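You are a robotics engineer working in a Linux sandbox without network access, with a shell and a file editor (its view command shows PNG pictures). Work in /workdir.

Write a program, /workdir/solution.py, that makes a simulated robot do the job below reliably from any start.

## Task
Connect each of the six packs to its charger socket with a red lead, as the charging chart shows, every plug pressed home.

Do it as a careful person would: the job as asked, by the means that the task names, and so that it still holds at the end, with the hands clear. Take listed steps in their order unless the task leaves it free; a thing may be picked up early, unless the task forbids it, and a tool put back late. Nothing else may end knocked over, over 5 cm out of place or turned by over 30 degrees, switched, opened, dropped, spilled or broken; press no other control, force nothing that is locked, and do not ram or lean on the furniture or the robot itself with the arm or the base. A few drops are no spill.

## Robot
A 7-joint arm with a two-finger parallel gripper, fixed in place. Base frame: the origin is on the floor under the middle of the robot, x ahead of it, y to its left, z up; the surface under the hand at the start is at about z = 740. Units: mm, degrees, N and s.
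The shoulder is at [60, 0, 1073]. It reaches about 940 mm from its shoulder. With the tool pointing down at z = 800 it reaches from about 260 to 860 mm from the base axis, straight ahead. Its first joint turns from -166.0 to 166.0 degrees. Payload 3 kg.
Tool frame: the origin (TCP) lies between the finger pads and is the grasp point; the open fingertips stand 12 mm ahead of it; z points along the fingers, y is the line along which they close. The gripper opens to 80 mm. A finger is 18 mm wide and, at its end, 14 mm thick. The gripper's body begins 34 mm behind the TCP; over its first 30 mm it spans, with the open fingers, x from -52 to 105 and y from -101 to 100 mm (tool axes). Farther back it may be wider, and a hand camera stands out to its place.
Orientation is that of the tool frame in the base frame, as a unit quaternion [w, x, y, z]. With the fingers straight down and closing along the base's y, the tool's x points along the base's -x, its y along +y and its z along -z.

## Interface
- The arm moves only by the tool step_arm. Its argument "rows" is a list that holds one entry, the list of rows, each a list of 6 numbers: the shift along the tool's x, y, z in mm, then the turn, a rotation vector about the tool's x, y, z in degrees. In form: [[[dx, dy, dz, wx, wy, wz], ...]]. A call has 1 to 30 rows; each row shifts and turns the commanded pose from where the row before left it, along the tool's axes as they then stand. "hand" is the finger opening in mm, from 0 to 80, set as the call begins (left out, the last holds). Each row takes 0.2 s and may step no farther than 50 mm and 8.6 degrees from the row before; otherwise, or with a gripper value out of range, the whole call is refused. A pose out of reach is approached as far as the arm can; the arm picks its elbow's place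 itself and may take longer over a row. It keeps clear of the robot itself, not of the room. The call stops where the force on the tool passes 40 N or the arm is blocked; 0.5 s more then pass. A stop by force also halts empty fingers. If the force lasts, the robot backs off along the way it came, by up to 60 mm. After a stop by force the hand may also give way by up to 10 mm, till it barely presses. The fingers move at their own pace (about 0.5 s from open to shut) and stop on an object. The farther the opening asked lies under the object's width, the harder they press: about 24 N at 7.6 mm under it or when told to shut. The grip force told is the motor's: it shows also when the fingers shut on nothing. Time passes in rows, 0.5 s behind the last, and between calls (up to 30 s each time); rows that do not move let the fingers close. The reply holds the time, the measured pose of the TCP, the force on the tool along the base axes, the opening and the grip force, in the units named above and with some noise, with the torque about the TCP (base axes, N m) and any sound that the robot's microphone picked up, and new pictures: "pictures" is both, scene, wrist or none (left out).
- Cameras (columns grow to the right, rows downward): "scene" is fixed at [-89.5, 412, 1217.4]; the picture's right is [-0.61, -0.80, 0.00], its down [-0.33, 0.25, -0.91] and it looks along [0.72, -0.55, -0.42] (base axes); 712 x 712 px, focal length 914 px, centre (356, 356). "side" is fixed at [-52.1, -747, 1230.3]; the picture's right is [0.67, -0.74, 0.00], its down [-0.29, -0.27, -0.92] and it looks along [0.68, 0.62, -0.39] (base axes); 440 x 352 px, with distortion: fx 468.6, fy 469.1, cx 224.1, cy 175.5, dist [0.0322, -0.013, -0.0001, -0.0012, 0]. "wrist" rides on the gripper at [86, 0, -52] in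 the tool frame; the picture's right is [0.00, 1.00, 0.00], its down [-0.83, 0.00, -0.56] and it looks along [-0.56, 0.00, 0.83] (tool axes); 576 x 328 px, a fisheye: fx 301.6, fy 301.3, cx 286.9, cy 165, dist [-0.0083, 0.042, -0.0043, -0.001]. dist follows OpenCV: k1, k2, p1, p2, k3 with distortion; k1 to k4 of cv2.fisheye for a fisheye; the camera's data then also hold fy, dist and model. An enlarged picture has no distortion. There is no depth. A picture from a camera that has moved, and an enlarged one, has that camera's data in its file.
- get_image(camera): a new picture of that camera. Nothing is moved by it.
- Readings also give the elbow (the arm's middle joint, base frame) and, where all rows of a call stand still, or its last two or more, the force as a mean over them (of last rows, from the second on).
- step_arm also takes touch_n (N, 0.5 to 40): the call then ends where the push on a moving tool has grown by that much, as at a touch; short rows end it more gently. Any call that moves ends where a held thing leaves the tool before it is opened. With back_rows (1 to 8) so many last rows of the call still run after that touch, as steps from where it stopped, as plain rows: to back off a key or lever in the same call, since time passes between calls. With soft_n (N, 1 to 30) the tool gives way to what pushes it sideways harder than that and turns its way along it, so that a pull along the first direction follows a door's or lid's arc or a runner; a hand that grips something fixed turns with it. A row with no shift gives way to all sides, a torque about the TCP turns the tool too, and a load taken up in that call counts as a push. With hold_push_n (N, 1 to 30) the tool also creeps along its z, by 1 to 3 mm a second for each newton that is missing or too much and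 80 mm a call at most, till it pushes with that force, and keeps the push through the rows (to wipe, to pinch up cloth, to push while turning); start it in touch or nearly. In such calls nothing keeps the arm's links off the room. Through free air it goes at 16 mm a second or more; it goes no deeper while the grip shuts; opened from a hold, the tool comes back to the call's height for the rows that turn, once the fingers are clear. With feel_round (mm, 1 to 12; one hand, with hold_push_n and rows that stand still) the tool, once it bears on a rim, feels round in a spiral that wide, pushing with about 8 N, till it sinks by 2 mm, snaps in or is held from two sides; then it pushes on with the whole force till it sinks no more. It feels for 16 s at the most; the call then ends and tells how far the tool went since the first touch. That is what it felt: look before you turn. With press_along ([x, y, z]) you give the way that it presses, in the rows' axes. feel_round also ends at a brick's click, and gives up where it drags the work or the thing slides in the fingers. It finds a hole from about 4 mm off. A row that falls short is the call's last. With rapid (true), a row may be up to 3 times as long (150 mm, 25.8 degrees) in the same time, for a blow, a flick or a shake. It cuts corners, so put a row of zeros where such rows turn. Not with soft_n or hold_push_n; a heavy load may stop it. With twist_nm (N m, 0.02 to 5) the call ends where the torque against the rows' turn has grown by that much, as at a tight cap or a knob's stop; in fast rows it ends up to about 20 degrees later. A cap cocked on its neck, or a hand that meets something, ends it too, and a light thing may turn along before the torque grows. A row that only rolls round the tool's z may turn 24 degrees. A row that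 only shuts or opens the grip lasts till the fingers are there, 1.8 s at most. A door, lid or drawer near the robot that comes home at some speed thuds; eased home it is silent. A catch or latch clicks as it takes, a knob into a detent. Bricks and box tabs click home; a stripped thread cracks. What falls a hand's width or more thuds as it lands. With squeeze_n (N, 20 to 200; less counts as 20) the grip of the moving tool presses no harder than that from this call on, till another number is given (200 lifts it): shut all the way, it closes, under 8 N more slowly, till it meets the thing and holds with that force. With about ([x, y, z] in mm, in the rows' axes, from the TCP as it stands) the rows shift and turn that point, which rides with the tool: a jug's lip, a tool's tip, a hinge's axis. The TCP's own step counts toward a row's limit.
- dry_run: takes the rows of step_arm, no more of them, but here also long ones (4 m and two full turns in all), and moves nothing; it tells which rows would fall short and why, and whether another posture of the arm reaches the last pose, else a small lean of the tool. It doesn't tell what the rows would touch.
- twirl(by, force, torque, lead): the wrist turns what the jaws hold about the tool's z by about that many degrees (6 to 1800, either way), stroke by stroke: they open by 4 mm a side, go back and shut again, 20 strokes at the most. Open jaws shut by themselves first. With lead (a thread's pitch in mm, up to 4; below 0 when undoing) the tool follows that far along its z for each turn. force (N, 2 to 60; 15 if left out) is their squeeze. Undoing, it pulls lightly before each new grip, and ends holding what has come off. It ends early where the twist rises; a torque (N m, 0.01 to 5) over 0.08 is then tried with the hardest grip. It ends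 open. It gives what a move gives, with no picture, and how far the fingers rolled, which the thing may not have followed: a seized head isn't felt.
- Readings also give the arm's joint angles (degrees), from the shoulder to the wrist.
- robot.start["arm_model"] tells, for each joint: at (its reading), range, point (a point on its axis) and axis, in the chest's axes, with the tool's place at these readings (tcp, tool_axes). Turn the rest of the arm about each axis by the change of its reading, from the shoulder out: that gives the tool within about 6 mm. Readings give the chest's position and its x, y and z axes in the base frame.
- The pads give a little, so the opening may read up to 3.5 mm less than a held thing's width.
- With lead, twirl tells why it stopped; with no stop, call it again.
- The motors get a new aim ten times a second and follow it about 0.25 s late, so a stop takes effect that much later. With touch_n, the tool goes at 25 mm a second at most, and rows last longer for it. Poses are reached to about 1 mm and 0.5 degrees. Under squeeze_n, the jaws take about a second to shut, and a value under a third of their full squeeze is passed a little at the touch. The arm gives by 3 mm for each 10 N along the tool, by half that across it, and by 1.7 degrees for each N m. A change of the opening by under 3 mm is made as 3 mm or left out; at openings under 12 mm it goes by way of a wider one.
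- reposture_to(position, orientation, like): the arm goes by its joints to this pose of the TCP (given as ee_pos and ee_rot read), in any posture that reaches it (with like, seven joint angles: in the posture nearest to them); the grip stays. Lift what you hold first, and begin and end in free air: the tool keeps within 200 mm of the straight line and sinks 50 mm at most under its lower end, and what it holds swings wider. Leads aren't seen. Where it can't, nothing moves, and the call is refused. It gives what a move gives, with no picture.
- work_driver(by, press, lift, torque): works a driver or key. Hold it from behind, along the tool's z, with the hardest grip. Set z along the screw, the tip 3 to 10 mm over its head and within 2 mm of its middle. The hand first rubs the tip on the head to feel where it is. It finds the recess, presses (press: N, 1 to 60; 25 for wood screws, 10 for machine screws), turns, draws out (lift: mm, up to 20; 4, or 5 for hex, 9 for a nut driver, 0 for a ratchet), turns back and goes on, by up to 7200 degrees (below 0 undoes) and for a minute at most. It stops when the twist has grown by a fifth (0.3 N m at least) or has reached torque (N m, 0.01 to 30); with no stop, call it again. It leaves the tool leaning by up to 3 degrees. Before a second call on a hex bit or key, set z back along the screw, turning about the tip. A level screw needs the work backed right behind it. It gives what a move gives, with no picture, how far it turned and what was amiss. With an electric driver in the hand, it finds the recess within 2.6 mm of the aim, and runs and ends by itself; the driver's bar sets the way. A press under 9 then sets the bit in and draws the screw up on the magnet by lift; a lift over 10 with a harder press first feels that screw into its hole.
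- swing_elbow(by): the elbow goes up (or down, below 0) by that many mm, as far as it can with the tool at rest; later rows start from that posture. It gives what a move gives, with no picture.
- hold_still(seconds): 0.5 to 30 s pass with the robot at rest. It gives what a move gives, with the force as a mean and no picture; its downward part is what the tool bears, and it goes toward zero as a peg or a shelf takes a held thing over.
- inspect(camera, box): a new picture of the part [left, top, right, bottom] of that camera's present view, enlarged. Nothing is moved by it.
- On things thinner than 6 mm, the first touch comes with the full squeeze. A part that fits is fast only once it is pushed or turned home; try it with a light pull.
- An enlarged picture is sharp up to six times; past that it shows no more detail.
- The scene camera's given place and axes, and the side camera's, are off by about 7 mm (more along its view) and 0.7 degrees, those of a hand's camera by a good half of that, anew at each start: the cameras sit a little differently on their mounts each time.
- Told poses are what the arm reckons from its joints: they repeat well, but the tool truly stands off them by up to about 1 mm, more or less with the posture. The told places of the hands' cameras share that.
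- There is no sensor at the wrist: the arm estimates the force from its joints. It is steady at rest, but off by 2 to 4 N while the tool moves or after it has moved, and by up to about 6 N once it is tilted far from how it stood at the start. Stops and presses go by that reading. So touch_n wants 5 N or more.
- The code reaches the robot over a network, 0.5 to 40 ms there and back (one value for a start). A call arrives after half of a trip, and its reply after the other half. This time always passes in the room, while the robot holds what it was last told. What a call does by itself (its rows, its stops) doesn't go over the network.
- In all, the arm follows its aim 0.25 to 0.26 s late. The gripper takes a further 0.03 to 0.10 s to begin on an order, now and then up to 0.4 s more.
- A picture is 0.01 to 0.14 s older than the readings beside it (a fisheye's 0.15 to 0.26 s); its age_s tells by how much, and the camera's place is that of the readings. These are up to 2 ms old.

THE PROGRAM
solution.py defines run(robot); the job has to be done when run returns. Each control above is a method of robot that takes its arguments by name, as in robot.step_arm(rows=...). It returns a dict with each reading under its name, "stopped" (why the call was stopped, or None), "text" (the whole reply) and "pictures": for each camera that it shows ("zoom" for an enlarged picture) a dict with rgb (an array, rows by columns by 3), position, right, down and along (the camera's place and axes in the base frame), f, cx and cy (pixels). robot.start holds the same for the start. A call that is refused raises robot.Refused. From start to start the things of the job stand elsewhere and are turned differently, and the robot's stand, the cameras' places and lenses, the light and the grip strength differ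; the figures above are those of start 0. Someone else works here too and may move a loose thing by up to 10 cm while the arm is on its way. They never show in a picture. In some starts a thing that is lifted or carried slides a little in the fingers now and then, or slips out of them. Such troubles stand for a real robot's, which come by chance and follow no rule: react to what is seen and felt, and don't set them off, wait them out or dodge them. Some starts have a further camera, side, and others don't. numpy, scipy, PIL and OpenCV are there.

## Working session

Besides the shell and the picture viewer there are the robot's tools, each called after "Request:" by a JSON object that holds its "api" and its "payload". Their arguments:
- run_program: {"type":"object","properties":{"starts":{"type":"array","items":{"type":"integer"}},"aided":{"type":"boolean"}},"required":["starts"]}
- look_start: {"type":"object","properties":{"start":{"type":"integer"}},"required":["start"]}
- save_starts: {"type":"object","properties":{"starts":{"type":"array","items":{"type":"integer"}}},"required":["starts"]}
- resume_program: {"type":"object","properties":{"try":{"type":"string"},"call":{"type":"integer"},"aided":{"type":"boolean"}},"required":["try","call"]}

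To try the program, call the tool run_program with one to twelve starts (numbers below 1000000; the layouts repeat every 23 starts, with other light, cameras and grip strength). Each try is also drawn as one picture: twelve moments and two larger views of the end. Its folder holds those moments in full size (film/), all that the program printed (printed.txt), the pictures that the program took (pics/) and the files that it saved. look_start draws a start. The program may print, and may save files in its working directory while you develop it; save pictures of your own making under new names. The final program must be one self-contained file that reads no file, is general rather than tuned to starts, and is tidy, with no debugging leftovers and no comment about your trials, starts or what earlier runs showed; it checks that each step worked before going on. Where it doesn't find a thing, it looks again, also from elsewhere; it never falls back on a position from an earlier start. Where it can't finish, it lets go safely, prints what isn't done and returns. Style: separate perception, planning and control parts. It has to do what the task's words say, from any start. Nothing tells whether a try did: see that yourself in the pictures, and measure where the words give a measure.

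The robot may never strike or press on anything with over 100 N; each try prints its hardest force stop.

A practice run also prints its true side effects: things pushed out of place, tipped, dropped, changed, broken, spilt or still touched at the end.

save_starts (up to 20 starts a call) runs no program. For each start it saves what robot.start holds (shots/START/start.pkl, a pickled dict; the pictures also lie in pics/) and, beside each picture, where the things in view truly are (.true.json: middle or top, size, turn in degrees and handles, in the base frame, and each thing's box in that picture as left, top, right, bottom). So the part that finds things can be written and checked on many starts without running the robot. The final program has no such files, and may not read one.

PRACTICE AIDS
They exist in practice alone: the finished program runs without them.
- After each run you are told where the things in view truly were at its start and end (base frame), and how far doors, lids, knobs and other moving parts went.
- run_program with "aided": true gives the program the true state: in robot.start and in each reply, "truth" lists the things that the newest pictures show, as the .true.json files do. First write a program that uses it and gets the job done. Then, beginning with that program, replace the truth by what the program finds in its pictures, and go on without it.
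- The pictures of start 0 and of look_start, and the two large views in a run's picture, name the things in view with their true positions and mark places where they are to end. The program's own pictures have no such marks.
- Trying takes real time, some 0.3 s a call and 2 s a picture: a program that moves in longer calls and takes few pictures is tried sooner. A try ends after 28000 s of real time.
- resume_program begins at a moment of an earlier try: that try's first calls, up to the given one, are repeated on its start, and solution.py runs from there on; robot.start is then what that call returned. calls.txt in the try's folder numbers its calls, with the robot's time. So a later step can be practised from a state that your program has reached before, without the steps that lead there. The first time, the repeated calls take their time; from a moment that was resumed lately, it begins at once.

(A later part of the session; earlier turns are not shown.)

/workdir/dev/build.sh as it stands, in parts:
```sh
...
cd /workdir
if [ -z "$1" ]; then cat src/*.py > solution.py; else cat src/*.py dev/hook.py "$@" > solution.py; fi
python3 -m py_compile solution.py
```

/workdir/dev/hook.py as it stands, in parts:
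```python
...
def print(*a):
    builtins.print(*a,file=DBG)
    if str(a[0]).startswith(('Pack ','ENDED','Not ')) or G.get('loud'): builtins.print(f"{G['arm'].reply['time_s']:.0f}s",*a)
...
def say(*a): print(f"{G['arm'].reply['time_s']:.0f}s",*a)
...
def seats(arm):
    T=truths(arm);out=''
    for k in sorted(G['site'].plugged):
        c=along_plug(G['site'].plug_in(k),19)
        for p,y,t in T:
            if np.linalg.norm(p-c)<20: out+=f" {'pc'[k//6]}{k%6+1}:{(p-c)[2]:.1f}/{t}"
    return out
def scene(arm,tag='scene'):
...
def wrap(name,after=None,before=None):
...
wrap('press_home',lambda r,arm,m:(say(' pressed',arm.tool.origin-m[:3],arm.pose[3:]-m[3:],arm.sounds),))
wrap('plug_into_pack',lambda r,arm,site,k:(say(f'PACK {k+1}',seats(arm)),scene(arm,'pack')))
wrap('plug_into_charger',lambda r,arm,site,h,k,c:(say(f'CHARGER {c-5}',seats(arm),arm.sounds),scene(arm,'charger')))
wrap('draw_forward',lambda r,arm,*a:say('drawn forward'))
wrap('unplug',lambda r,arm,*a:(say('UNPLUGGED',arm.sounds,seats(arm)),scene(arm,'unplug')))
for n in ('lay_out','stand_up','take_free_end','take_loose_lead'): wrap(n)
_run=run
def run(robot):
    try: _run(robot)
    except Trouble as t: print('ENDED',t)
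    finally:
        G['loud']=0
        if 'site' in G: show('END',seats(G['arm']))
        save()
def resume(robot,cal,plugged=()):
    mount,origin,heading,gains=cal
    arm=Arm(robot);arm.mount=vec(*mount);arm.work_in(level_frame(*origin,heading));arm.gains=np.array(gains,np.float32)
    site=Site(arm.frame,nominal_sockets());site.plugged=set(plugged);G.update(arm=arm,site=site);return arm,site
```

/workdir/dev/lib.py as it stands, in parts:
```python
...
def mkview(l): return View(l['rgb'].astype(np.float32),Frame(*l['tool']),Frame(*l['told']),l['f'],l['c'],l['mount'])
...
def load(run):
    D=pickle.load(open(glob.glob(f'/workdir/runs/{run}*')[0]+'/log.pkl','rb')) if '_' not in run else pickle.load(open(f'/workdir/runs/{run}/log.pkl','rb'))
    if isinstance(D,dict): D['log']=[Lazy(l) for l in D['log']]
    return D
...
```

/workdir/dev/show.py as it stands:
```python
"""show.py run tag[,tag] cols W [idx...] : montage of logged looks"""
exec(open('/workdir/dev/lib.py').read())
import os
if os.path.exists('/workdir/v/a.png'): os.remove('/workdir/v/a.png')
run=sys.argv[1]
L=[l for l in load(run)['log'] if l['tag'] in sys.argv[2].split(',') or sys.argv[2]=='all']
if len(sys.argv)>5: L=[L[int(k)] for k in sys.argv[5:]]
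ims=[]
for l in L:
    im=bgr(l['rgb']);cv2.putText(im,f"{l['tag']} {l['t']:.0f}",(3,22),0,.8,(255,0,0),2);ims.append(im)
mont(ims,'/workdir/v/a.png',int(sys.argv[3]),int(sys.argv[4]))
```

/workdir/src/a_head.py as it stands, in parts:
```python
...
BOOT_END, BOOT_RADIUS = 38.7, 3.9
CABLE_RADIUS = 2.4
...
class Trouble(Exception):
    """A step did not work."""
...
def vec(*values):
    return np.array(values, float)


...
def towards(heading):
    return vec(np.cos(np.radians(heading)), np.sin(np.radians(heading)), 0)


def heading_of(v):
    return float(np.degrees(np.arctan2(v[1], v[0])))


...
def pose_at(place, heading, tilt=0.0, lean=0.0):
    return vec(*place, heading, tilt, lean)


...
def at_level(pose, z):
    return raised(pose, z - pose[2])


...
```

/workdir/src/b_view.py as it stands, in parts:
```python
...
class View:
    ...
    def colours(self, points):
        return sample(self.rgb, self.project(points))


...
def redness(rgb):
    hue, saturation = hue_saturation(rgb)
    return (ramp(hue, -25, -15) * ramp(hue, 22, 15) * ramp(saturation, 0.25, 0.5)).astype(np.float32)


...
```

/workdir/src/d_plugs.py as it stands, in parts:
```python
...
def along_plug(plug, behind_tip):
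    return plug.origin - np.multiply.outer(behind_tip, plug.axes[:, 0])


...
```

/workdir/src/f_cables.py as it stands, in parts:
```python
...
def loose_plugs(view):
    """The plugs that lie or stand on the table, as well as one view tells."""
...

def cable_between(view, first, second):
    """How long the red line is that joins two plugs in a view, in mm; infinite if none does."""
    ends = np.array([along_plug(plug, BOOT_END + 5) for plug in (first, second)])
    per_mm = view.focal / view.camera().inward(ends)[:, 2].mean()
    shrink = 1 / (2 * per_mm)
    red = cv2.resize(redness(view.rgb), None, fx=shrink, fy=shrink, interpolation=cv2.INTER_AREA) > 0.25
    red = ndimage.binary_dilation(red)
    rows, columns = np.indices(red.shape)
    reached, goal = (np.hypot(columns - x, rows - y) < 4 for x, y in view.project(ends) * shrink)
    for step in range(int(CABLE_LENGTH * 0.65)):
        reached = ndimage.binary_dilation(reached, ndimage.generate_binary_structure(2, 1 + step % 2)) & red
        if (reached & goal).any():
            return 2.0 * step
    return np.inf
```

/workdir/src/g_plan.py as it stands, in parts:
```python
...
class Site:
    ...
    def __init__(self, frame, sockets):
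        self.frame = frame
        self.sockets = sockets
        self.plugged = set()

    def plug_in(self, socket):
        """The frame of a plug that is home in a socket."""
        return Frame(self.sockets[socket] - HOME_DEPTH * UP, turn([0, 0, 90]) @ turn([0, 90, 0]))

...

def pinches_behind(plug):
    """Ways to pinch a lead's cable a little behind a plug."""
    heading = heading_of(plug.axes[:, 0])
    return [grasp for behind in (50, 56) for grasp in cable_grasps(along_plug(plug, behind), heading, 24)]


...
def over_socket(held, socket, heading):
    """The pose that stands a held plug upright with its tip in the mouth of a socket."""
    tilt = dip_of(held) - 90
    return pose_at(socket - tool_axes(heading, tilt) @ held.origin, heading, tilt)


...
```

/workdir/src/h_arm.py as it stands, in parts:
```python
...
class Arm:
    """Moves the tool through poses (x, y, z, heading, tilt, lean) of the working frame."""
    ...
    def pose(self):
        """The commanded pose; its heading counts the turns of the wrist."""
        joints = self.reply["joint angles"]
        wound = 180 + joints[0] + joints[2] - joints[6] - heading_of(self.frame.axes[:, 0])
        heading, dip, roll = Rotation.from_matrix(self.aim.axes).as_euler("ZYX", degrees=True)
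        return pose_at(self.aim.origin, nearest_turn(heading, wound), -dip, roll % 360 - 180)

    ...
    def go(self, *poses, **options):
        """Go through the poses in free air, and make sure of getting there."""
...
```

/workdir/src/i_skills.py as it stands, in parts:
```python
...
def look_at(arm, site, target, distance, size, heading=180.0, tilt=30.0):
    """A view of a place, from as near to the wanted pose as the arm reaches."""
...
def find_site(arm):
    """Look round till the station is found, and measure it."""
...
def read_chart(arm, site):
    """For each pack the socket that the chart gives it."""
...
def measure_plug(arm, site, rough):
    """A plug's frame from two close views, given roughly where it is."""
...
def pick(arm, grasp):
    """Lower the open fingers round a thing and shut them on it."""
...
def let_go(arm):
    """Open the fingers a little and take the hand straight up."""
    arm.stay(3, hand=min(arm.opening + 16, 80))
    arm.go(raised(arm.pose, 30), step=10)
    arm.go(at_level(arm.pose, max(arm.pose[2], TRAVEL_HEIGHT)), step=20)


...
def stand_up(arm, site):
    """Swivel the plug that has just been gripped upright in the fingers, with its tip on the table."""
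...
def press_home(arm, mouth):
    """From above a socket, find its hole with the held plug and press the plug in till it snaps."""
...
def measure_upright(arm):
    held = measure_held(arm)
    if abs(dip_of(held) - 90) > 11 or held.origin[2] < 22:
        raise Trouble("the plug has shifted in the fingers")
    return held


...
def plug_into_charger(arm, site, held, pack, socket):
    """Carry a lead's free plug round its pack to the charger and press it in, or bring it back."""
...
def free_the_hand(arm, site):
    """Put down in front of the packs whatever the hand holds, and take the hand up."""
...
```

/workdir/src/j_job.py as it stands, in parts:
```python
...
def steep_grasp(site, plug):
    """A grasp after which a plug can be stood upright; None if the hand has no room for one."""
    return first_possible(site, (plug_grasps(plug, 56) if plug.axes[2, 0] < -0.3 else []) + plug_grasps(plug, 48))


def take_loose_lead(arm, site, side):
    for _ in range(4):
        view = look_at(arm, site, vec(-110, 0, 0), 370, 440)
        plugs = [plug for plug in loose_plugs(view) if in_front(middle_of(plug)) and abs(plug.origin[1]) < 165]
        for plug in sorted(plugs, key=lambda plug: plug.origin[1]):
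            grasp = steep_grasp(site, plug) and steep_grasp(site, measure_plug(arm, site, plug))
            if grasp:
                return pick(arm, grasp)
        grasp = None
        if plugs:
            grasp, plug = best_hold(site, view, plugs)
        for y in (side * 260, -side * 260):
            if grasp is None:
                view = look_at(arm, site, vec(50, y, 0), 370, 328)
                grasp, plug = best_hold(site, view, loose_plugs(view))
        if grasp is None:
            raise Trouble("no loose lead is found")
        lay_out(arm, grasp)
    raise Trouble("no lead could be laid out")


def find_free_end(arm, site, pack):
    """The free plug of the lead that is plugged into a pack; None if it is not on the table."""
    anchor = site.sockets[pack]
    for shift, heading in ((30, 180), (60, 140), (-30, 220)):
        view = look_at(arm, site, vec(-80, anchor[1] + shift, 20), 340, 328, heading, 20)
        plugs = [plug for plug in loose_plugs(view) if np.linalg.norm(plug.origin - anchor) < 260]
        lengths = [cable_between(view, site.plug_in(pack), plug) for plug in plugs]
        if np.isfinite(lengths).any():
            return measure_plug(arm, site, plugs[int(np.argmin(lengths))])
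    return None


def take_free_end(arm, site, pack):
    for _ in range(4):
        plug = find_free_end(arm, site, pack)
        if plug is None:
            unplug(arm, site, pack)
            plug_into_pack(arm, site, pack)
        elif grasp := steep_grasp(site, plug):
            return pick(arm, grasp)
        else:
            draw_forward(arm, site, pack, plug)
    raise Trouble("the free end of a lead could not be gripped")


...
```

```bash
cd /workdir; cat > /tmp/e.py <<'EOF'
import re
def sub(f,a,b):
    s=open(f).read(); assert s.count(a)==1,(f,a,s.count(a)); open(f,'w').write(s.replace(a,b))
def cut(f,name):
    s=open(f).read(); m=re.search(r'^def '+name+r'\(.*?(?=^def |^class |^@|^# ---|\Z)',s,re.S|re.M); assert m,name
    open(f,'w').write(s[:m.start()]+s[m.end():])
def put(f,name,text):
    s=open(f).read(); m=re.search(r'^def '+name+r'\(.*?(?=^def |^class |^@|^# ---|\Z)',s,re.S|re.M); assert m,name
    open(f,'w').write(s[:m.start()]+text.strip('\n')+('\n\n\n' if m.end()<len(s) else '\n')+s[m.end():])
EOF
cp /tmp/e.py dev/e.py
python3 - <<'EOF'
exec(open('/workdir/dev/e.py').read())
cut('src/g_plan.py','pinches_behind'); cut('src/i_skills.py','draw_forward')
sub('src/f_cables.py','def cable_between(','''def bend_of(view, plug):
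    """Which way the cable of a lying plug bends first: 1 to the plug's left, -1 to its right."""
    place, heading = along_plug(plug, BOOT_END), heading_of(-plug.axes[:, 0])
    place[2] = CABLE_RADIUS + 1
    for _ in range(9):
        swerves = np.arange(-40, 41, 5)
        ways = np.array([towards(heading + swerve) for swerve in swerves])
        red = redness(view.colours(place + np.arange(3, 14)[:, None, None] * ways)).sum(0)
        heading += swerves[np.argmax(ndimage.uniform_filter1d(red, 3) - abs(swerves) / 100)]
        place = place + 6 * towards(heading)
    return 1 if np.cross(plug.axes[:, 0], place - plug.origin)[2] > 0 else -1


def cable_between(''')
put('src/i_skills.py','plug_into_pack','''
def plug_into_pack(arm, site, pack, side):
    """Let the lead hang, trail it up to a pack from the front and press the held plug in.

    The lead's free end comes to rest in front of the packs, on the given side."""
    socket, heading = site.sockets[pack], 180 + 90 * side
    hanging = pose_at((-155, socket[1] - 20 * side, 250), heading)
    arm.go(at_level(arm.pose, max(arm.pose[2], 120)), pose_at(hanging[:3], arm.pose[3]), hanging, step=25, settle=2)
    arm.go(pose_at((-60, socket[1] - 10 * side, 90), heading), step=15)
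    press_home(arm, over_socket(measure_upright(arm), socket, heading))
    site.plugged.add(pack)
    site.sides[pack] = side
    let_go(arm)
''')
sub('src/g_plan.py',"        self.plugged = set()\n","        self.plugged = set()\n        self.sides = {}\n")
sub('src/j_job.py',"""            if grasp:
                return pick(arm, grasp)
        grasp = None""","""            if grasp:
                pick(arm, grasp)
                return bend_of(view, plug)
        grasp = None""")
put('src/j_job.py','find_free_end','''
def find_free_end(arm, site, pack):
    """The free plug of the lead that is plugged into a pack; None if it is not on the table."""
    anchor, side = site.sockets[pack], site.sides[pack]
    for shift, swerve in ((50, 0), (80, -40), (-30, 40)):
        view = look_at(arm, site, vec(-70, anchor[1] + side * shift, 20), 340, 328, 180 + side * swerve, 20)
        plugs = [plug for plug in loose_plugs(view) if np.linalg.norm(plug.origin - anchor) < 260]
        lengths = [cable_between(view, site.plug_in(pack), plug) for plug in plugs]
        if np.isfinite(lengths).any():
            return measure_plug(arm, site, plugs[int(np.argmin(lengths))])
    return None
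''')
put('src/j_job.py','take_free_end','''
def take_free_end(arm, site, pack):
    for _ in range(3):
        plug = find_free_end(arm, site, pack)
        grasp = plug and steep_grasp(site, plug)
        if grasp:
            return pick(arm, grasp)
        raise Trouble("the free end of a lead could not be gripped")
''')
put('src/j_job.py','connect','''
def next_pack(site, side):
    """The pack for a lead whose free end falls to a side: from the middle outwards, so that it falls on no plug."""
    return next(pack for pack in ((2, 1, 0, 3, 4, 5) if side > 0 else (3, 4, 5, 2, 1, 0)) if pack not in site.plugged)


def do_next(arm, site, chart):
    """Make one more connection."""
    begun = [pack for pack in range(6) if pack in site.plugged and chart[pack] not in site.plugged]
    if begun:
        take_free_end(arm, site, begun[0])
        plug_into_charger(arm, site, stand_up(arm, site), begun[0], chart[begun[0]])
    else:
        side = take_loose_lead(arm, site, 1 if sum(site.sides.values()) <= 0 else -1)
        stand_up(arm, site)
        plug_into_pack(arm, site, next_pack(site, side), side)


def work(arm, site, chart):
    troubles = 0
    while len(site.plugged) < 12 and troubles < 3:
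        try:
            do_next(arm, site, chart)
        except Trouble as trouble:
            print(f"Not yet: {trouble}.")
            troubles += 1
            free_the_hand(arm, site)
''')
put('src/j_job.py','run','''
def run(robot):
    arm = Arm(robot)
    site = find_site(arm)
    chart = read_chart(arm, site)
    work(arm, site, chart)
''')
sub('dev/hook.py',"lambda r,arm,site,k:(say(f'PACK {k+1}',seats(arm))","lambda r,arm,site,k,s:(say(f'PACK {k+1} side {s}',seats(arm))")
sub('dev/hook.py',"wrap('draw_forward',lambda r,arm,*a:say('drawn forward'))\n","")
sub('dev/hook.py',"def resume(robot,cal,plugged=()):","def resume(robot,cal,plugged=(),sides={}):")
sub('dev/hook.py',"site.plugged=set(plugged);","site.plugged=set(plugged);site.sides=dict(sides);")
EOF
cat > /tmp/t.py <<'EOF'
exec(open('/workdir/dev/lib.py').read())
for r in ('037_start0','037_start4','037_start13','037_start20'):
    for l in load(r)['log']:
        if l['tag']=='take_loose_lead':
            v=mkview(l)
            print(r,round(l['t']),[(along_plug(p,19).round().tolist(),bend_of(v,p)) for p in loose_plugs(v)])
import glob
for k in range(23):
    f=glob.glob(f'/workdir/shots/{k}/pics/*scene.true.json')
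    T=json.load(open(f[0])); T=T if isinstance(T,list) else T['things']
    if k==0: print([(t['name'],t.get('centre')) for t in T])
EOF
python3 /tmp/t.py; ls shots | head -30; dev/build.sh dev/none.py
```

```text
037_start0 32 [([-72.0, 287.0, 5.0], 1), ([-54.0, -194.0, 5.0], -1), ([9.0, -329.0, 5.0], -1), ([20.0, 249.0, 5.0], -1), ([223.0, 208.0, 5.0], 1), ([238.0, 147.0, 5.0], 1)]
037_start0 36 [([-73.0, 286.0, 5.0], 1), ([19.0, 248.0, 5.0], 1), ([37.0, 195.0, 5.0], 1), ([133.0, 311.0, 5.0], 1), ([222.0, 208.0, 5.0], 1), ([237.0, 146.0, 5.0], 1)]
037_start0 63 [([-136.0, -119.0, 5.0], 1), ([-122.0, 92.0, 5.0], 1), ([-54.0, -194.0, 5.0], -1), ([8.0, -330.0, 5.0], -1), ([20.0, 249.0, 5.0], -1), ([223.0, 209.0, 5.0], 1), ([238.0, 147.0, 5.0], 1)]
037_start0 187 [([-54.0, -195.0, 5.0], -1), ([8.0, -330.0, 5.0], -1), ([21.0, 248.0, 5.0], 1), ([223.0, 208.0, 5.0], 1), ([239.0, 146.0, 5.0], 1)]
037_start0 191 [([-54.0, -193.0, 5.0], -1), ([9.0, -330.0, 5.0], -1), ([75.0, -193.0, 5.0], -1), ([142.0, -262.0, 5.0], -1), ([214.0, -307.0, 5.0], -1), ([281.0, -175.0, 5.0], -1)]
037_start0 221 [([-143.0, 91.0, 5.0], -1), ([-135.0, -119.0, 5.0], -1), ([9.0, -330.0, 5.0], -1), ([21.0, 248.0, 5.0], 1), ([224.0, 208.0, 5.0], 1), ([239.0, 146.0, 5.0], 1)]
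037_start4 31 [([-20.0, -303.0, 5.0], -1), ([1.0, 240.0, 5.0], 1)]
037_start4 36 [([-27.0, 178.0, 5.0], 1), ([2.0, 240.0, 5.0], 1), ([20.0, 281.0, 5.0], 1), ([179.0, 168.0, 5.0], 1), ([208.0, 228.0, 5.0], 1), ([227.0, 265.0, 5.0], 1)]
037_start4 64 [([-136.0, -120.0, 5.0], 1), ([-129.0, 92.0, 5.0], 1), ([-20.0, -303.0, 5.0], -1)]
037_start4 184 [([-20.0, -303.0, 5.0], -1)]
037_start4 188 [([-39.0, -195.0, 5.0], -1), ([-21.0, -302.0, 5.0], -1), ([9.0, -173.0, 5.0], -1), ([167.0, -220.0, 5.0], -1), ([201.0, -244.0, 5.0], -1)]
037_start4 219 [([-144.0, 91.0, 5.0], -1), ([-136.0, -120.0, 5.0], -1)]
037_start13 31 [([-72.0, -246.0, 5.0], -1), ([-46.0, 198.0, 5.0], 1), ([-32.0, 347.0, 5.0], 1), ([-17.0, -260.0, 5.0], -1), ([29.0, -319.0, 5.0], -1), ([50.0, 340.0, 5.0], 1), ([160.0, 204.0, 5.0], 1), ([190.0, -238.0, 5.0], -1), ([235.0, 244.0, 5.0], 1)]
037_start13 36 [([-46.0, 200.0, 5.0], 1), ([-32.0, 350.0, 5.0], 1), ([50.0, 341.0, 5.0], 1), ([161.0, 205.0, 5.0], 1), ([170.0, 301.0, 5.0], 1), ([235.0, 245.0, 5.0], 1)]
037_start13 63 [([-135.0, -120.0, 5.0], 1), ([-127.0, 90.0, 5.0], 1), ([-72.0, -245.0, 5.0], -1), ([-32.0, 347.0, 5.0], 1), ([-17.0, -260.0, 5.0], -1), ([29.0, -319.0, 5.0], -1), ([50.0, 340.0, 5.0], 1), ([190.0, -238.0, 5.0], -1), ([236.0, 244.0, 5.0], 1)]
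037_start13 214 [([-72.0, -246.0, 5.0], -1), ([-33.0, 347.0, 5.0], 1), ([-17.0, -260.0, 5.0], -1), ([29.0, -319.0, 5.0], -1), ([49.0, 339.0, 5.0], 1), ([190.0, -238.0, 5.0], -1), ([234.0, 244.0, 5.0], 1)]
037_start13 218 [([-72.0, -245.0, 5.0], -1), ([-17.0, -258.0, 5.0], -1), ([29.0, -319.0, 5.0], -1), ([133.0, -207.0, 5.0], -1), ([190.0, -237.0, 5.0], -1), ([235.0, -313.0, 5.0], -1)]
037_start13 248 [([-198.0, -202.0, 5.0], 1), ([-143.0, 2.0, 5.0], 1), ([-145.0, 92.0, 5.0], -1), ([-136.0, -118.0, 11.0], -1), ([-33.0, 346.0, 5.0], 1), ([29.0, -320.0, 5.0], -1), ([49.0, 338.0, 5.0], 1), ([234.0, 243.0, 5.0], 1)]
037_start20 32 [([-47.0, 192.0, 5.0], 1), ([-14.0, -239.0, 5.0], -1), ([3.0, -319.0, 5.0], -1), ([9.0, 300.0, 5.0], 1), ([192.0, -223.0, 5.0], -1)]
037_start20 35 [([-48.0, 191.0, 5.0], 1), ([8.0, 299.0, 5.0], 1), ([85.0, 191.0, 5.0], 1), ([147.0, 263.0, 5.0], 1), ([207.0, 358.0, 5.0], 1), ([284.0, 248.0, 5.0], 1)]
037_start20 64 [([-135.0, -117.0, 5.0], 1), ([-123.0, 92.0, 5.0], 1), ([-46.0, 192.0, 5.0], 1), ([-14.0, -239.0, 5.0], 1), ([4.0, -319.0, 5.0], -1), ([192.0, -222.0, 5.0], -1)]
037_start20 197 [([-47.0, 192.0, 5.0], 1), ([-14.0, -239.0, 5.0], 1), ([3.0, -319.0, 5.0], -1), ([192.0, -222.0, 5.0], -1)]
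037_start20 201 [([-14.0, -238.0, 5.0], -1), ([11.0, -186.0, 5.0], -1), ([192.0, -222.0, 5.0], -1), ([210.0, -310.0, 5.0], -1), ([212.0, -135.0, 5.0], -1)]
037_start20 232 [([-146.0, 91.0, 5.0], -1), ([-135.0, -118.0, 5.0], -1), ([-47.0, 192.0, 5.0], 1), ([4.0, -319.0, 5.0], -1)]
[('charging lead', [659.0, 33.0, 754.0]), ('yellow plug', [756.0, 3.0, 745.0]), ('yellow plug', [556.0, 52.0, 745.0]), ('charging lead', [640.0, 85.0, 743.0]), ('yellow plug', [741.0, 65.0, 745.0]), ('yellow plug', [539.0, 105.0, 745.0]), ('charging lead', [550.0, 155.0, 743.0]), ('yellow plug', [652.0, 168.0, 745.0]), ('yellow plug', [447.0, 143.0, 745.0]), ('charging lead', [697.0, -328.0, 744.0]), ('yellow plug', [799.0, -318.0, 745.0]), ('yellow plug', [594.0, -335.0, 745.0]), ('charging lead', [562.0, -371.0, 743.0]), ('yellow plug', [660.0, -405.0, 745.0]), ('yellow plug', [465.0, -336.0, 745.0]), ('charging lead', [629.0, -461.0, 743.0])]
0
1
10
11
12
13
14
15
16
17
18
19
2
20
21
22
3
4
5
6
7
8
9
```

Request:
{"api": "run_program", "payload": {"starts": [0,20,4,13], "aided": true}}

```text
start 0: the program ran to its end; ended at 564 s after 334 calls; force stops 0; side effects: none; picture: runs/039_start0/film.png
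truly, at the start (base frame, mm): charging lead middle [659.0, 33.0, 754.0]; yellow plug middle [756.0, 3.0, 745.0], turned -104.0 degrees; yellow plug middle [556.0, 52.0, 745.0], turned -104.0 degrees; charging lead middle [640.0, 85.0, 743.0]; yellow plug middle [741.0, 65.0, 745.0], turned -101.0 degrees; yellow plug middle [539.0, 105.0, 745.0], turned -101.0 degrees; charging lead middle [550.0, 155.0, 743.0]; yellow plug middle [652.0, 168.0, 745.0], turned -83.0 degrees; yellow plug middle [447.0, 143.0, 745.0], turned -83.0 degrees; charging lead middle [697.0, -328.0, 744.0]; yellow plug middle [799.0, -318.0, 745.0], turned -85.0 degrees; yellow plug middle [594.0, -335.0, 745.0], turned -85.0 degrees; charging lead middle [562.0, -371.0, 743.0]; yellow plug middle [660.0, -405.0, 745.0], turned -109.0 degrees; yellow plug middle [465.0, -336.0, 745.0], turned -109.0 degrees; charging lead middle [629.0, -461.0, 743.0]
truly, at the end (base frame, mm): charging lead middle [659.0, 33.0, 754.0]; yellow plug middle [756.0, 3.0, 745.0], turned -104.0 degrees; yellow plug middle [556.0, 52.0, 745.0], turned -104.0 degrees; charging lead middle [471.0, -30.0, 814.0]; yellow plug middle [416.0, 8.0, 759.0], turned 67.0 degrees; yellow plug middle [519.0, -68.0, 784.0], turned 0.0 degrees; charging lead middle [582.0, -159.0, 830.0]; yellow plug middle [616.0, -218.0, 802.0], turned 179.0 degrees; yellow plug middle [519.0, -118.0, 784.0], turned 1.0 degrees; charging lead middle [697.0, -328.0, 744.0]; yellow plug middle [799.0, -318.0, 745.0], turned -85.0 degrees; yellow plug middle [594.0, -335.0, 745.0], turned -85.0 degrees; charging lead middle [580.0, -130.0, 836.0]; yellow plug middle [616.0, -68.0, 802.0], turned 0.0 degrees; yellow plug middle [519.0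, -168.0, 784.0], turned -179.0 degrees; charging lead middle [629.0, -461.0, 743.0]
481s Not yet: the plug has shifted in the fingers.
508s Not yet: the fingers did not shut on what they were meant to.
555s Not yet: the plug would not stand upright in the fingers.
END  p2:0.2/0 p3:0.2/1 p4:0.2/1 c2:0.2/0 c5:0.2/0

start 20: the program ran to its end; ended at 929 s after 567 calls; force stops 0; side effects: none; picture: runs/039_start20/film.png
truly, at the start (base frame, mm): charging lead middle [703.0, 227.0, 743.0]; yellow plug middle [802.0, 255.0, 745.0], turned -74.0 degrees; yellow plug middle [604.0, 198.0, 745.0], turned -74.0 degrees; charging lead middle [569.0, 234.0, 743.0]; yellow plug middle [665.0, 270.0, 745.0], turned -70.0 degrees; yellow plug middle [472.0, 198.0, 745.0], turned -70.0 degrees; charging lead middle [626.0, 335.0, 743.0]; yellow plug middle [725.0, 365.0, 745.0], turned -73.0 degrees; yellow plug middle [528.0, 306.0, 745.0], turned -73.0 degrees; charging lead middle [637.0, -166.0, 743.0]; yellow plug middle [730.0, -129.0, 745.0], turned -76.0 degrees; yellow plug middle [530.0, -179.0, 745.0], turned -76.0 degrees; charging lead middle [608.0, -223.0, 743.0]; yellow plug middle [710.0, -215.0, 745.0], turned -85.0 degrees; yellow plug middle [505.0, -231.0, 745.0], turned -85.0 degrees; charging lead middle [625.0, -307.0, 743.0]
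truly, at the end (base frame, mm): charging lead middle [580.0, 93.0, 835.0]; yellow plug middle [520.0, 132.0, 784.0], turned -180.0 degrees; yellow plug middle [616.0, 32.0, 802.0], turned -1.0 degrees; charging lead middle [581.0, -12.0, 828.0]; yellow plug middle [616.0, -68.0, 802.0], turned -180.0 degrees; yellow plug middle [519.0, 32.0, 784.0], turned 1.0 degrees; charging lead middle [565.0, 99.0, 832.0]; yellow plug middle [617.0, 132.0, 802.0], turned 0.0 degrees; yellow plug middle [519.0, 80.0, 784.0], turned 0.0 degrees; charging lead middle [637.0, -166.0, 743.0]; yellow plug middle [730.0, -129.0, 745.0], turned -76.0 degrees; yellow plug middle [530.0, -179.0, 745.0], turned -76.0 degrees; charging lead middle [582.0, 21.0, 829.0]; yellow plug middle [617.0, 81.0, 802.0], turned 0.0 degrees; yellow plug middle [519.0, -18.0, 784.0], turned -180.0 degrees; charging lead middle [568.0, -84.0, 841.0]
900s Not yet: no loose lead is found.
914s Not yet: no loose lead is found.
927s Not yet: no loose lead is found.
END  p1:0.1/1 p2:0.1/7 p3:0.1/1 p4:0.1/1 c1:0.1/1 c2:0.1/3 c3:0.1/0 c5:0.1/0

start 4: the program ran to its end; ended at 645 s after 402 calls; force stops 0; side effects: none; picture: runs/039_start4/film.png
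truly, at the start (base frame, mm): charging lead middle [650.0, 91.0, 743.0]; yellow plug middle [747.0, 75.0, 745.0], turned -93.0 degrees; yellow plug middle [542.0, 85.0, 745.0], turned -93.0 degrees; charging lead middle [674.0, 141.0, 743.0]; yellow plug middle [776.0, 135.0, 745.0], turned -93.0 degrees; yellow plug middle [571.0, 147.0, 745.0], turned -93.0 degrees; charging lead middle [692.0, 180.0, 743.0]; yellow plug middle [795.0, 172.0, 745.0], turned -94.0 degrees; yellow plug middle [589.0, 188.0, 745.0], turned -94.0 degrees; charging lead middle [632.0, -296.0, 745.0]; yellow plug middle [736.0, -313.0, 746.0], turned -102.0 degrees; yellow plug middle [530.0, -289.0, 745.0], turned -93.0 degrees; charging lead middle [674.0, -307.0, 744.0]; yellow plug middle [770.0, -337.0, 745.0], turned -104.0 degrees; yellow plug middle [579.0, -268.0, 750.0], turned -113.0 degrees; charging lead middle [651.0, -408.0, 743.0]
truly, at the end (base frame, mm): charging lead middle [650.0, 91.0, 743.0]; yellow plug middle [747.0, 75.0, 745.0], turned -93.0 degrees; yellow plug middle [542.0, 85.0, 745.0], turned -93.0 degrees; charging lead middle [633.0, -109.0, 829.0]; yellow plug middle [666.0, -168.0, 802.0], turned -180.0 degrees; yellow plug middle [569.0, -68.0, 784.0], turned 1.0 degrees; charging lead middle [618.0, 1.0, 844.0]; yellow plug middle [667.0, 33.0, 802.0], turned 0.0 degrees; yellow plug middle [569.0, -18.0, 784.0], turned 0.0 degrees; charging lead middle [631.0, -78.0, 834.0]; yellow plug middle [569.0, -118.0, 784.0], turned 0.0 degrees; yellow plug middle [667.0, -18.0, 802.0], turned -180.0 degrees; charging lead middle [636.0, -296.0, 743.0]; yellow plug middle [736.0, -329.0, 745.0], turned -110.0 degrees; yellow plug middle [537.0,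 -263.0, 745.0], turned -110.0 degrees; charging lead middle [565.0, -227.0, 812.0]
619s Not yet: the free end of a lead could not be gripped.
631s Not yet: the free end of a lead could not be gripped.
642s Not yet: the free end of a lead could not be gripped.
END  p2:0.2/1 p3:0.2/1 p4:0.2/1 c1:0.2/4 c2:0.2/0 c5:0.2/0

start 13: the program ran to its end; ended at 548 s after 343 calls; force stops 0; side effects: none; picture: runs/039_start13/film.png
truly, at the start (base frame, mm): charging lead middle [330.0, 555.0, 743.0]; yellow plug middle [401.0, 630.0, 745.0], turned -44.0 degrees; yellow plug middle [260.0, 481.0, 745.0], turned -44.0 degrees; charging lead middle [327.0, 681.0, 757.0]; yellow plug middle [426.0, 711.0, 745.0], turned -71.0 degrees; yellow plug middle [228.0, 648.0, 746.0], turned -73.0 degrees; charging lead middle [252.0, 650.0, 743.0]; yellow plug middle [340.0, 704.0, 745.0], turned -58.0 degrees; yellow plug middle [164.0, 596.0, 745.0], turned -58.0 degrees; charging lead middle [615.0, 233.0, 745.0]; yellow plug middle [673.0, 319.0, 746.0], turned -33.0 degrees; yellow plug middle [555.0, 149.0, 745.0], turned -37.0 degrees; charging lead middle [665.0, 260.0, 745.0]; yellow plug middle [734.0, 339.0, 745.0], turned -44.0 degrees; yellow plug middle [603.0, 178.0, 746.0], turned -36.0 degrees; charging lead middle [748.0, 242.0, 743.0]
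truly, at the end (base frame, mm): charging lead middle [489.0, 406.0, 829.0]; yellow plug middle [555.0, 388.0, 802.0], turned -135.0 degrees; yellow plug middle [415.0, 390.0, 784.0], turned 45.0 degrees; charging lead middle [327.0, 681.0, 757.0]; yellow plug middle [426.0, 711.0, 745.0], turned -71.0 degrees; yellow plug middle [228.0, 648.0, 746.0], turned -73.0 degrees; charging lead middle [252.0, 650.0, 743.0]; yellow plug middle [340.0, 704.0, 745.0], turned -58.0 degrees; yellow plug middle [164.0, 596.0, 745.0], turned -58.0 degrees; charging lead middle [466.0, 425.0, 836.0]; yellow plug middle [449.0, 494.0, 802.0], turned 45.0 degrees; yellow plug middle [451.0, 355.0, 784.0], turned -135.0 degrees; charging lead middle [384.0, 500.0, 811.0]; yellow plug middle [381.0, 585.0, 757.0], turned 144.0 degrees; yellow plug middle [380.0, 425.0, 784.0], turned -135.0 degrees; charging lead middle [748.0, 242.0, 743.0]
252s Not yet: the fingers came down on something.
522s Not yet: the fingers did not shut on what they were meant to.
543s Not yet: the fingers did not shut on what they were meant to.
END  p2:-0.2/1 p3:-0.2/1 p4:-0.2/1 c2:-0.4/0 c5:-0.4/0
```

```bash
cd /workdir; sed -n '18,200p' runs/039_start0/dbg.txt; python3 dev/show.py 039_start0 pack,charger,trouble 4 400
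```

```text
177s CHARGER 5  p3:0.2/0 c5:0.2/0 ['snap']
193s pick [ -45.9 -195.7   14.   161.5   12.     0. ] w 16.0 dz-0.1 23.6
224s plug [-134.9 -117.8    5.7] h-90 p-1 r-0 err[0.  0.7 0.8] tilt90
232s pick [-134.9 -108.1   15.2  270.    46.     0. ] w 16.0 dz-0.0 24.3
235s  held [12.7  0.1 26.4] 43 W 
243s  held [-7.2 -0.1 31.4] 89 W 
256s  held [-8.1  0.3 31.9] 89 W 
   peck 0 0 touch -1.7 sunk 6.4 [ 0.2 -0.2 -8.1] ['snap']
270s  pressed [ 0.1 -0.3 -8.1] [0. 0. 0.] ['snap']
275s PACK 4 side -1  p3:0.2/0 p4:0.2/0 c5:0.2/0
286s plug [ -22.1 -165.8   16.6] h-115 p44 r160 err[-0.2  0.7  0.7] tilt46
293s pick [ -19.3 -164.3   30.4  251.5   11.7  -12. ] w 16.3 dz-0.2 24.0
297s  held [10.8  0.5 30.9] 55 W 
305s  held [-1.1 -0.  33.4] 82 W 
311s  held [-5.2  0.1 33.3] 90 W 
323s  held [-5.8  0.3 33.1] 90 W 
   peck 0 0 touch -1.0 sunk 3.3 [ 0.2  0.1 -4.3] []
338s  pressed [-0.2 -0.1 -8. ] [-0. -0.  0.] ['snap']
343s CHARGER 2  p3:0.2/1 p4:0.2/1 c2:0.2/1 c5:0.2/0 ['snap']
358s pick [ 27.5 246.2  14.  168.9  12.    0. ] w 16.0 dz-0.1 23.4
387s plug [-134.8 -118.8    5.5] h-91 p-1 r1 err[0.1 0.7 0.6] tilt90
395s pick [-134.7 -109.1   15.2  269.3   46.     0. ] w 16.0 dz0.4 23.9
398s  held [13.  -0.8 26.9] 43 W 
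406s  held [-7.6 -0.1 32. ] 91 W 
414s  held [-8.2 -0.3 31.9] 91 W 
   peck 0 0 touch -1.7 sunk 5.9 [ 0.2 -0.2 -7.6] ['snap']
431s  pressed [ 0.2 -0.1 -7.7] [-0. -0. -0.] ['snap']
435s PACK 2 side 1  p2:0.2/0 p3:0.2/1 p4:0.2/1 c2:0.2/0 c5:0.2/0
445s plug [-64.4 193.7  16.8] h129 p48 r162 err[-0.3  0.1 -0.1] tilt42
452s pick [-65.2 190.9  30.7 140.9   6.9 -12. ] w 16.0 dz0.4 24.4
455s  held [12.2 -0.7 27.8] 42 W 
464s  held [-10.4  -0.2  31.9] 96 W 
473s  held [ 8.1  0.6 27.1] 45 W 
481s TROUBLE in plug_into_charger the plug has shifted in the fingers [-110.   150.    60.1  141.    15.    -0. ] 16.0
Not yet: the plug has shifted in the fingers.
501s plug [-50.2 164.5  19.8] h-19 p73 r27 err[-0.1 -0.  -0.1] tilt18
508s TROUBLE in pick the fingers did not shut on what they were meant to [-48.7 161.9  34.9 316.7  -0.   -0. ] 3.2
Not yet: the fingers did not shut on what they were meant to.
531s plug [-67.5 189.9  19.7] h46 p59 r81 err[-0.4  0.3 -0.2] tilt32
545s pick [-69.7 191.9  34.1  82.    0.    0. ] w 9.3 dz0.3 24.6
548s  held [11.3  1.  29.8] 69 T 
555s  held [18.9  0.2 10.6] 4 T 
555s TROUBLE in stand_up the plug would not stand upright in the fingers [-110.   150.    60.    82.1   15.     0. ] 9.3
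Not yet: the plug would not stand upright in the fingers.
END  p2:0.2/0 p3:0.2/1 p4:0.2/1 c2:0.2/0 c5:0.2/0
```

View /workdir/v/a.png

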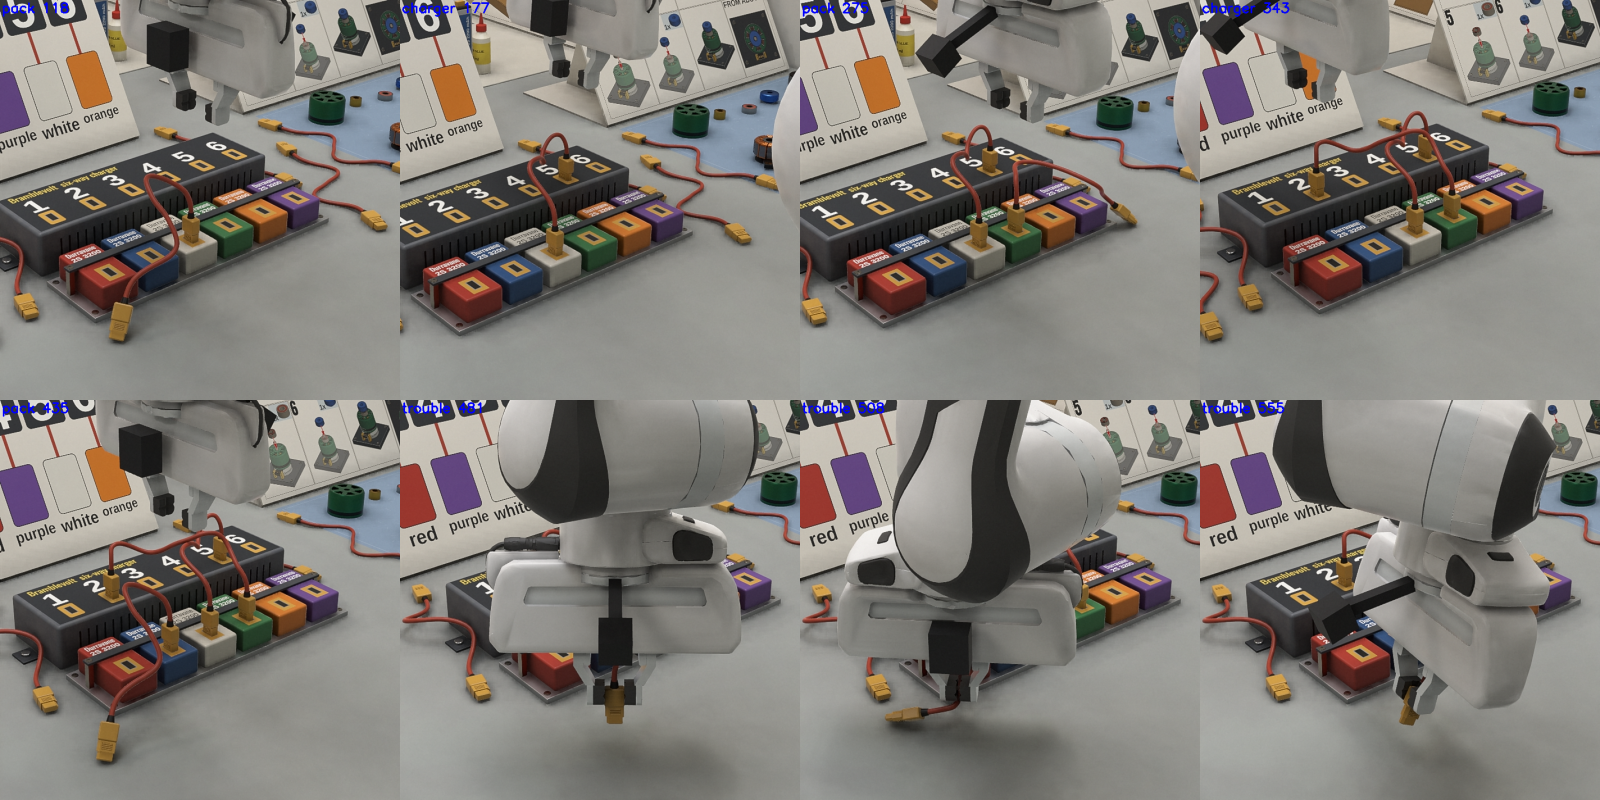

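```bash
cd /workdir; for k in 20 4 13; do echo == $k; grep -v -e pressed -e CAL runs/039_start$k/dbg.txt | cut -c1-130 | awk '/held/{printf "%s", " d" $(NF-1); next} /peck/{printf "%s", " peck(" $2 "," $3 ")"; next} {printf "\n%s", $0}'; echo; done; python3 dev/show.py 039_start0 measure_held 4 380 -7 -6 -5 -4 -3 -2 -1
```

```text
== 20

43s pick [-39.6 194.   14.  194.2  12.    0. ] w 16.0 dz0.3 44.5
70s plug [-135.1 -118.8    5.3] h-91 p-1 r0 err[-0.   0.2  0.5] tilt90
78s pick [-134.9 -109.2   15.2  269.    46.     0. ] w 16.0 dz0.2 45.0 d49 d49 d84 d85 d86 peck(0,0)
133s PACK 3 side 1  p3:0.1/0
143s plug [-66.9 140.9  17.4] h130 p50 r157 err[ 0.4 -0.2  0.6] tilt41
150s pick [-68.2 138.   31.2 148.3   4.3 -12. ] w 16.0 dz-0.1 45.0 d54 d72 d81 d85 d86 peck(0,0)
204s CHARGER 5  p3:0.1/0 c5:0.1/0 ['snap']
220s pick [  -5.5 -237.2   14.   185.2   12.     0. ] w 16.0 dz0.2 45.0
250s plug [-135.4 -117.7    5.5] h-91 p-1 r-2 err[-0.4  0.3  0.7] tilt90
258s pick [-135.3 -108.1   15.2  269.5   46.     0. ] w 16.0 dz0.5 44.4 d40 d89 d89 peck(0,0)
303s PACK 4 side -1  p3:0.1/0 p4:0.1/1 c5:0.1/0
316s plug [ -15.8 -169.4   16.6] h-110 p44 r160 err[0.3 0.5 0.8] tilt47
324s pick [ -13.1 -167.6   30.4  255.6   12.   -12. ] w 16.0 dz0.3 44.9 d39 d72 d85 d84 peck(0,0)
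374s CHARGER 2  p3:0.1/1 p4:0.1/1 c2:0.1/1 c5:0.1/0 ['snap']
389s pick [ 16.5 302.1  14.  197.   12.    0. ] w 16.0 dz0.4 44.4
419s plug [-135.1 -118.5    5.4] h-91 p-1 r-1 err[-0.1 -0.5  0.6] tilt90
426s pick [-135.  -108.8   15.2  269.4   46.     0. ] w 16.0 dz-0.1 44.7 d40 d49 d80 d89 d89 peck(0,0)
481s PACK 2 side 1  p2:0.1/0 p3:0.1/1 p4:0.1/1 c2:0.1/1 c5:0.1/0
490s plug [-68.9 192.3  17.5] h131 p49 r157 err[0.5 0.2 0.7] tilt42
498s pick [-69.9 189.2  31.4 148.5   5.7 -12. ] w 16.0 dz0.1 44.9 d55 d81 d88 d86 peck(0,0)
543s CHARGER 1  p2:0.1/0 p3:0.1/1 p4:0.1/1 c1:0.1/0 c2:0.1/1 c5:0.1/0 ['snap']
558s pick [  12.1 -318.1   14.   182.7   12.     0. ] w 16.0 dz0.3 44.6
589s plug [-134.9 -118.4    5.3] h-89 p-1 r-0 
597s pick [-135.  -108.8   15.2  270.7   46.     0. ] w 16.0 dz-0.1 45.3 d41 d89 d89 peck(0,0)
641s PACK 5 side -1  p2:0.1/0 p3:0.1/1 p4:0.1/1 c1:0.1/0 c2:0.1/1 c5:0.1/0
651s plug [   0.2 -221.    17.3] h-102 p44 r157 err[0.1 0.9 1.5] tilt46
658s pick [   3.3 -218.7   31.   275.8   10.5  -12. ] w 16.0 dz0.6 45.1 d39 d84 d88 d88 peck(0,0)
709s CHARGER 6  p2:0.1/0 p3:0.1/1 p4:0.1/1 c1:0.1/0 c2:0.1/1 c5:0.1/0 ['snap']
726s pick [182.1 208.1  12.4 254.2   0.    0. ] w 3.0 dz0.5 45.3
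759s plug [-42.   70.7   5.7] h-19 p-4 r-178 err[ 0.3 -0.4  0.9] tilt90
767s pick [-51.   73.8  15.2 340.6  46.    0. ] w 16.0 dz-0.2 45.2 d39 d40 d90 d90 peck(0,0)
821s PACK 1 side 1  p1:0.1/1 p2:0.1/7 p3:0.1/1 p4:0.1/1 c1:0.1/1 c2:0.1/1 c5:0.1/0
831s plug [-85.8 229.3  17.3] h140 p48 r-23 err[-0.4  0.3  0.5] tilt43
839s pick [-86.1 226.   31.1 158.4   6.6 -12. ] w 16.0 dz0.1 44.8 d52 d69 d86 d86 peck(0,0)
888s CHARGER 3  p1:0.1/1 p2:0.1/7 p3:0.1/1 p4:0.1/1 c1:0.1/1 c2:0.1/3 c3:0.1/0 c5:0.1/0 ['snap']
900s TROUBLE in take_loose_lead no loose lead is found [ 71.4 260.  280.9 180.   30.   -0. ] 79.8
Not yet: no loose lead is found.
914s TROUBLE in take_loose_lead no loose lead is found [ 71.4 260.  280.9 180.   30.   -0. ] 79.8
Not yet: no loose lead is found.
927s TROUBLE in take_loose_lead no loose lead is found [ 71.4 260.  280.9 180.   30.   -0. ] 79.8
Not yet: no loose lead is found.
END  p1:0.1/1 p2:0.1/7 p3:0.1/1 p4:0.1/1 c1:0.1/1 c2:0.1/3 c3:0.1/0 c5:0.1/0
== 4

43s pick [ 10.2 239.   14.  177.9  12.    0. ] w 16.1 dz0.2 26.8
72s plug [-135.8 -118.1    5.1] h-92 p-1 r-1 err[-0.3 -0.4  0.2] tilt90
80s pick [-135.6 -108.5   15.2  268.4   46.     0. ] w 16.1 dz0.3 26.9 d47 d68 d90 d89 peck(0,0)
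126s PACK 3 side 1  p3:0.2/0
137s plug [-64.9 144.3  17.5] h129 p49 r162 err[-0.5  0.1  0.6] tilt42
145s pick [-65.8 141.7  31.4 141.4   6.3 -12. ] w 16.2 dz0.1 26.7 d51 d82 d87 d87 peck(0,0)
192s CHARGER 5  p3:0.2/0 c5:0.2/0 ['snap']
209s pick [ -31.  -196.1   14.   178.1   12.     0. ] w 16.1 dz0.2 26.9
239s plug [-141.8   92.2    5.7] h91 p-0 r-176 err[-0.3 -0.1  0.9] tilt90
246s pick [-141.7   82.5   15.2   90.6   46.     0. ] w 16.0 dz-0.1 26.8 d39 d91 d91 peck(0,0)
286s PACK 4 side -1  p3:0.2/1 p4:0.2/0 c5:0.2/0
296s plug [ -63.5 -144.6   17.5] h-127 p51 r19 err[-0.9  0.1  0.6] tilt40
304s pick [ -65.  -141.9   31.3  214.8    3.8   12. ] w 16.1 dz0.2 27.3 d39 d84 d88 d88 peck(0,0)
352s CHARGER 2  p3:0.2/1 p4:0.2/0 c2:0.2/0 c5:0.2/0 ['snap']
368s pick [ 28.8 279.8  14.  175.2  12.    0. ] w 16.1 dz-0.1 27.1
397s plug [-135.6 -117.9    5.2] h-90 p-1 r-2 err[-0.1 -0.2  0.3] tilt90
405s pick [-135.6 -108.3   15.2  270.    46.     0. ] w 16.1 dz0.4 26.9 d39 d89 d89 peck(0,0)
445s PACK 2 side 1  p2:0.2/0 p3:0.2/1 p4:0.2/1 c2:0.2/0 c5:0.2/0
455s plug [-66.4 192.6  18. ] h133 p45 r-18 err[-1.  -0.7  1.1] tilt42
463s pick [-66.4 189.3  31.7 144.7  10.2 -12. ] w 16.1 dz-0.2 27.5 d56 d84 d87 d82 peck(0,0)
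510s CHARGER 1  p2:0.2/1 p3:0.2/1 p4:0.2/1 c1:0.2/4 c2:0.2/0 c5:0.2/0 ['snap']
526s pick [ -12.  -303.    14.   173.9   12.     0. ] w 16.1 dz0.4 26.9
557s plug [-135.8 -118.3    5.5] h-89 p-1 r2 
565s pick [-135.8 -108.6   15.2  270.5   46.     0. ] w 16.0 dz-0.3 27.2 d40 d91 d91 peck(0,0)
608s PACK 5 side -1  p2:0.2/1 p3:0.2/1 p4:0.2/1 c1:0.2/4 c2:0.2/0 c5:0.2/0
619s plug [ -32.3 -170.     5.5] h160 p-1 r-1 err[-0.7 -0.3  0.6] tilt90
619s TROUBLE in take_free_end the free end of a lead could not be gripped [ -71.8 -111.9  180.4  122.8   -0.    -0. ] 79.9
Not yet: the free end of a lead could not be gripped.
631s plug [ -32.5 -170.1    5.7] h160 p-1 r1 err[-0.9 -0.4  0.9] tilt90
631s TROUBLE in take_free_end the free end of a lead could not be gripped [ -72.1 -112.2  180.5  123.     0.    -0. ] 79.9
Not yet: the free end of a lead could not be gripped.
642s plug [ -32.2 -170.2    5.3] h160 p-1 r-1 err[-0.6 -0.5  0.4] tilt90
642s TROUBLE in take_free_end the free end of a lead could not be gripped [ -71.3 -111.9  180.5  122.5   -0.     0. ] 79.9
Not yet: the free end of a lead could not be gripped.
END  p2:0.2/1 p3:0.2/1 p4:0.2/1 c1:0.2/4 c2:0.2/0 c5:0.2/0
== 13

43s pick [-37.9 199.7  14.  181.5  12.    0. ] w 16.0 dz1.8 33.9
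71s plug [-135.2 -119.     4.9] h-91 p-1 r3 err[0.6 0.2 0.4] tilt90
79s pick [-135.1 -109.4   15.2  269.3   46.     0. ] w 16.0 dz0.3 33.6 d48 d45 d100 d99 peck(0,0)
125s PACK 3 side 1  p3:-0.2/1
135s plug [-74.1 144.1  15.8] h134 p45 r166 err[-0.4  1.7  1.2] tilt46
143s pick [-74.1 140.8  29.6 146.2  10.2 -12. ] w 16.2 dz0.4 33.9 d49 d53 d62 d91 d87 peck(0,0)
199s CHARGER 5  p3:-0.2/0 c5:-0.4/0 ['snap']
216s pick [ -64.1 -243.8   14.   187.9   12.     0. ] w 16.0 dz1.3 33.7
246s plug [-135.6 -118.3    6.2] h-90 p6 r-4 err[ 0.2 -0.5 -0.4] tilt82
252s TROUBLE in pick the fingers came down on something [-135.5 -108.7   20.2  269.6   41.8   -0. ] 30.9
Not yet: the fingers came down on something.
268s plug [-135.9 -118.3    5.7] h-90 p6 r-1 err[-0.1 -0.5 -0.8] tilt82
276s pick [-136.  -109.1   15.5  270.3   41.6    0. ] w 16.2 dz0.5 34.4 d51 d54 d76 d84 d85 d87 d87 peck(0,0)
346s PACK 4 side -1  p3:-0.2/1 p4:-0.2/0 c5:-0.4/0
359s plug [ -34.2 -163.7   15.6] h-114 p46 r170 err[-0.3 -0.7  1. ] tilt45
366s pick [ -33.  -161.9   29.6  251.9   10.3    0. ] w 16.2 dz-0.3 34.1 d53 d76 d87 d84 peck(0,0)
415s CHARGER 2  p3:-0.2/1 p4:-0.2/1 c2:-0.4/0 c5:-0.4/0 ['snap']
426s plug [-136.9    6.4    5.1] h66 p-1 r175 err[ 0.4 -0.3  0.6] tilt91
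434s pick [-140.8   -2.4   15.2   66.3   46.     0. ] w 16.2 dz0.6 33.4 d42 d37 d37 d63 d90 d90 peck(0,0)
505s PACK 2 side 1  p2:-0.2/1 p3:-0.2/1 p4:-0.2/1 c2:-0.4/0 c5:-0.4/0
516s plug [ 83.5 193.9  17.7] h66 p48 r64 err[-1.1  0.5  0.1] tilt43
522s TROUBLE in pick the fingers did not shut on what they were meant to [ 80.2 193.3  31.4  84.1   6.5 -12. ] 0.0
Not yet: the fingers did not shut on what they were meant to.
537s plug [105.7 192.7  15.7] h56 p35 r56 err[-0.8 -0.1 -0.8] tilt53
543s TROUBLE in pick the fingers did not shut on what they were meant to [102.3 189.8  29.   86.5  16.9  -0. ] 0.0
Not yet: the fingers did not shut on what they were meant to.
END  p2:-0.2/1 p3:-0.2/1 p4:-0.2/1 c2:-0.4/0 c5:-0.4/0
```

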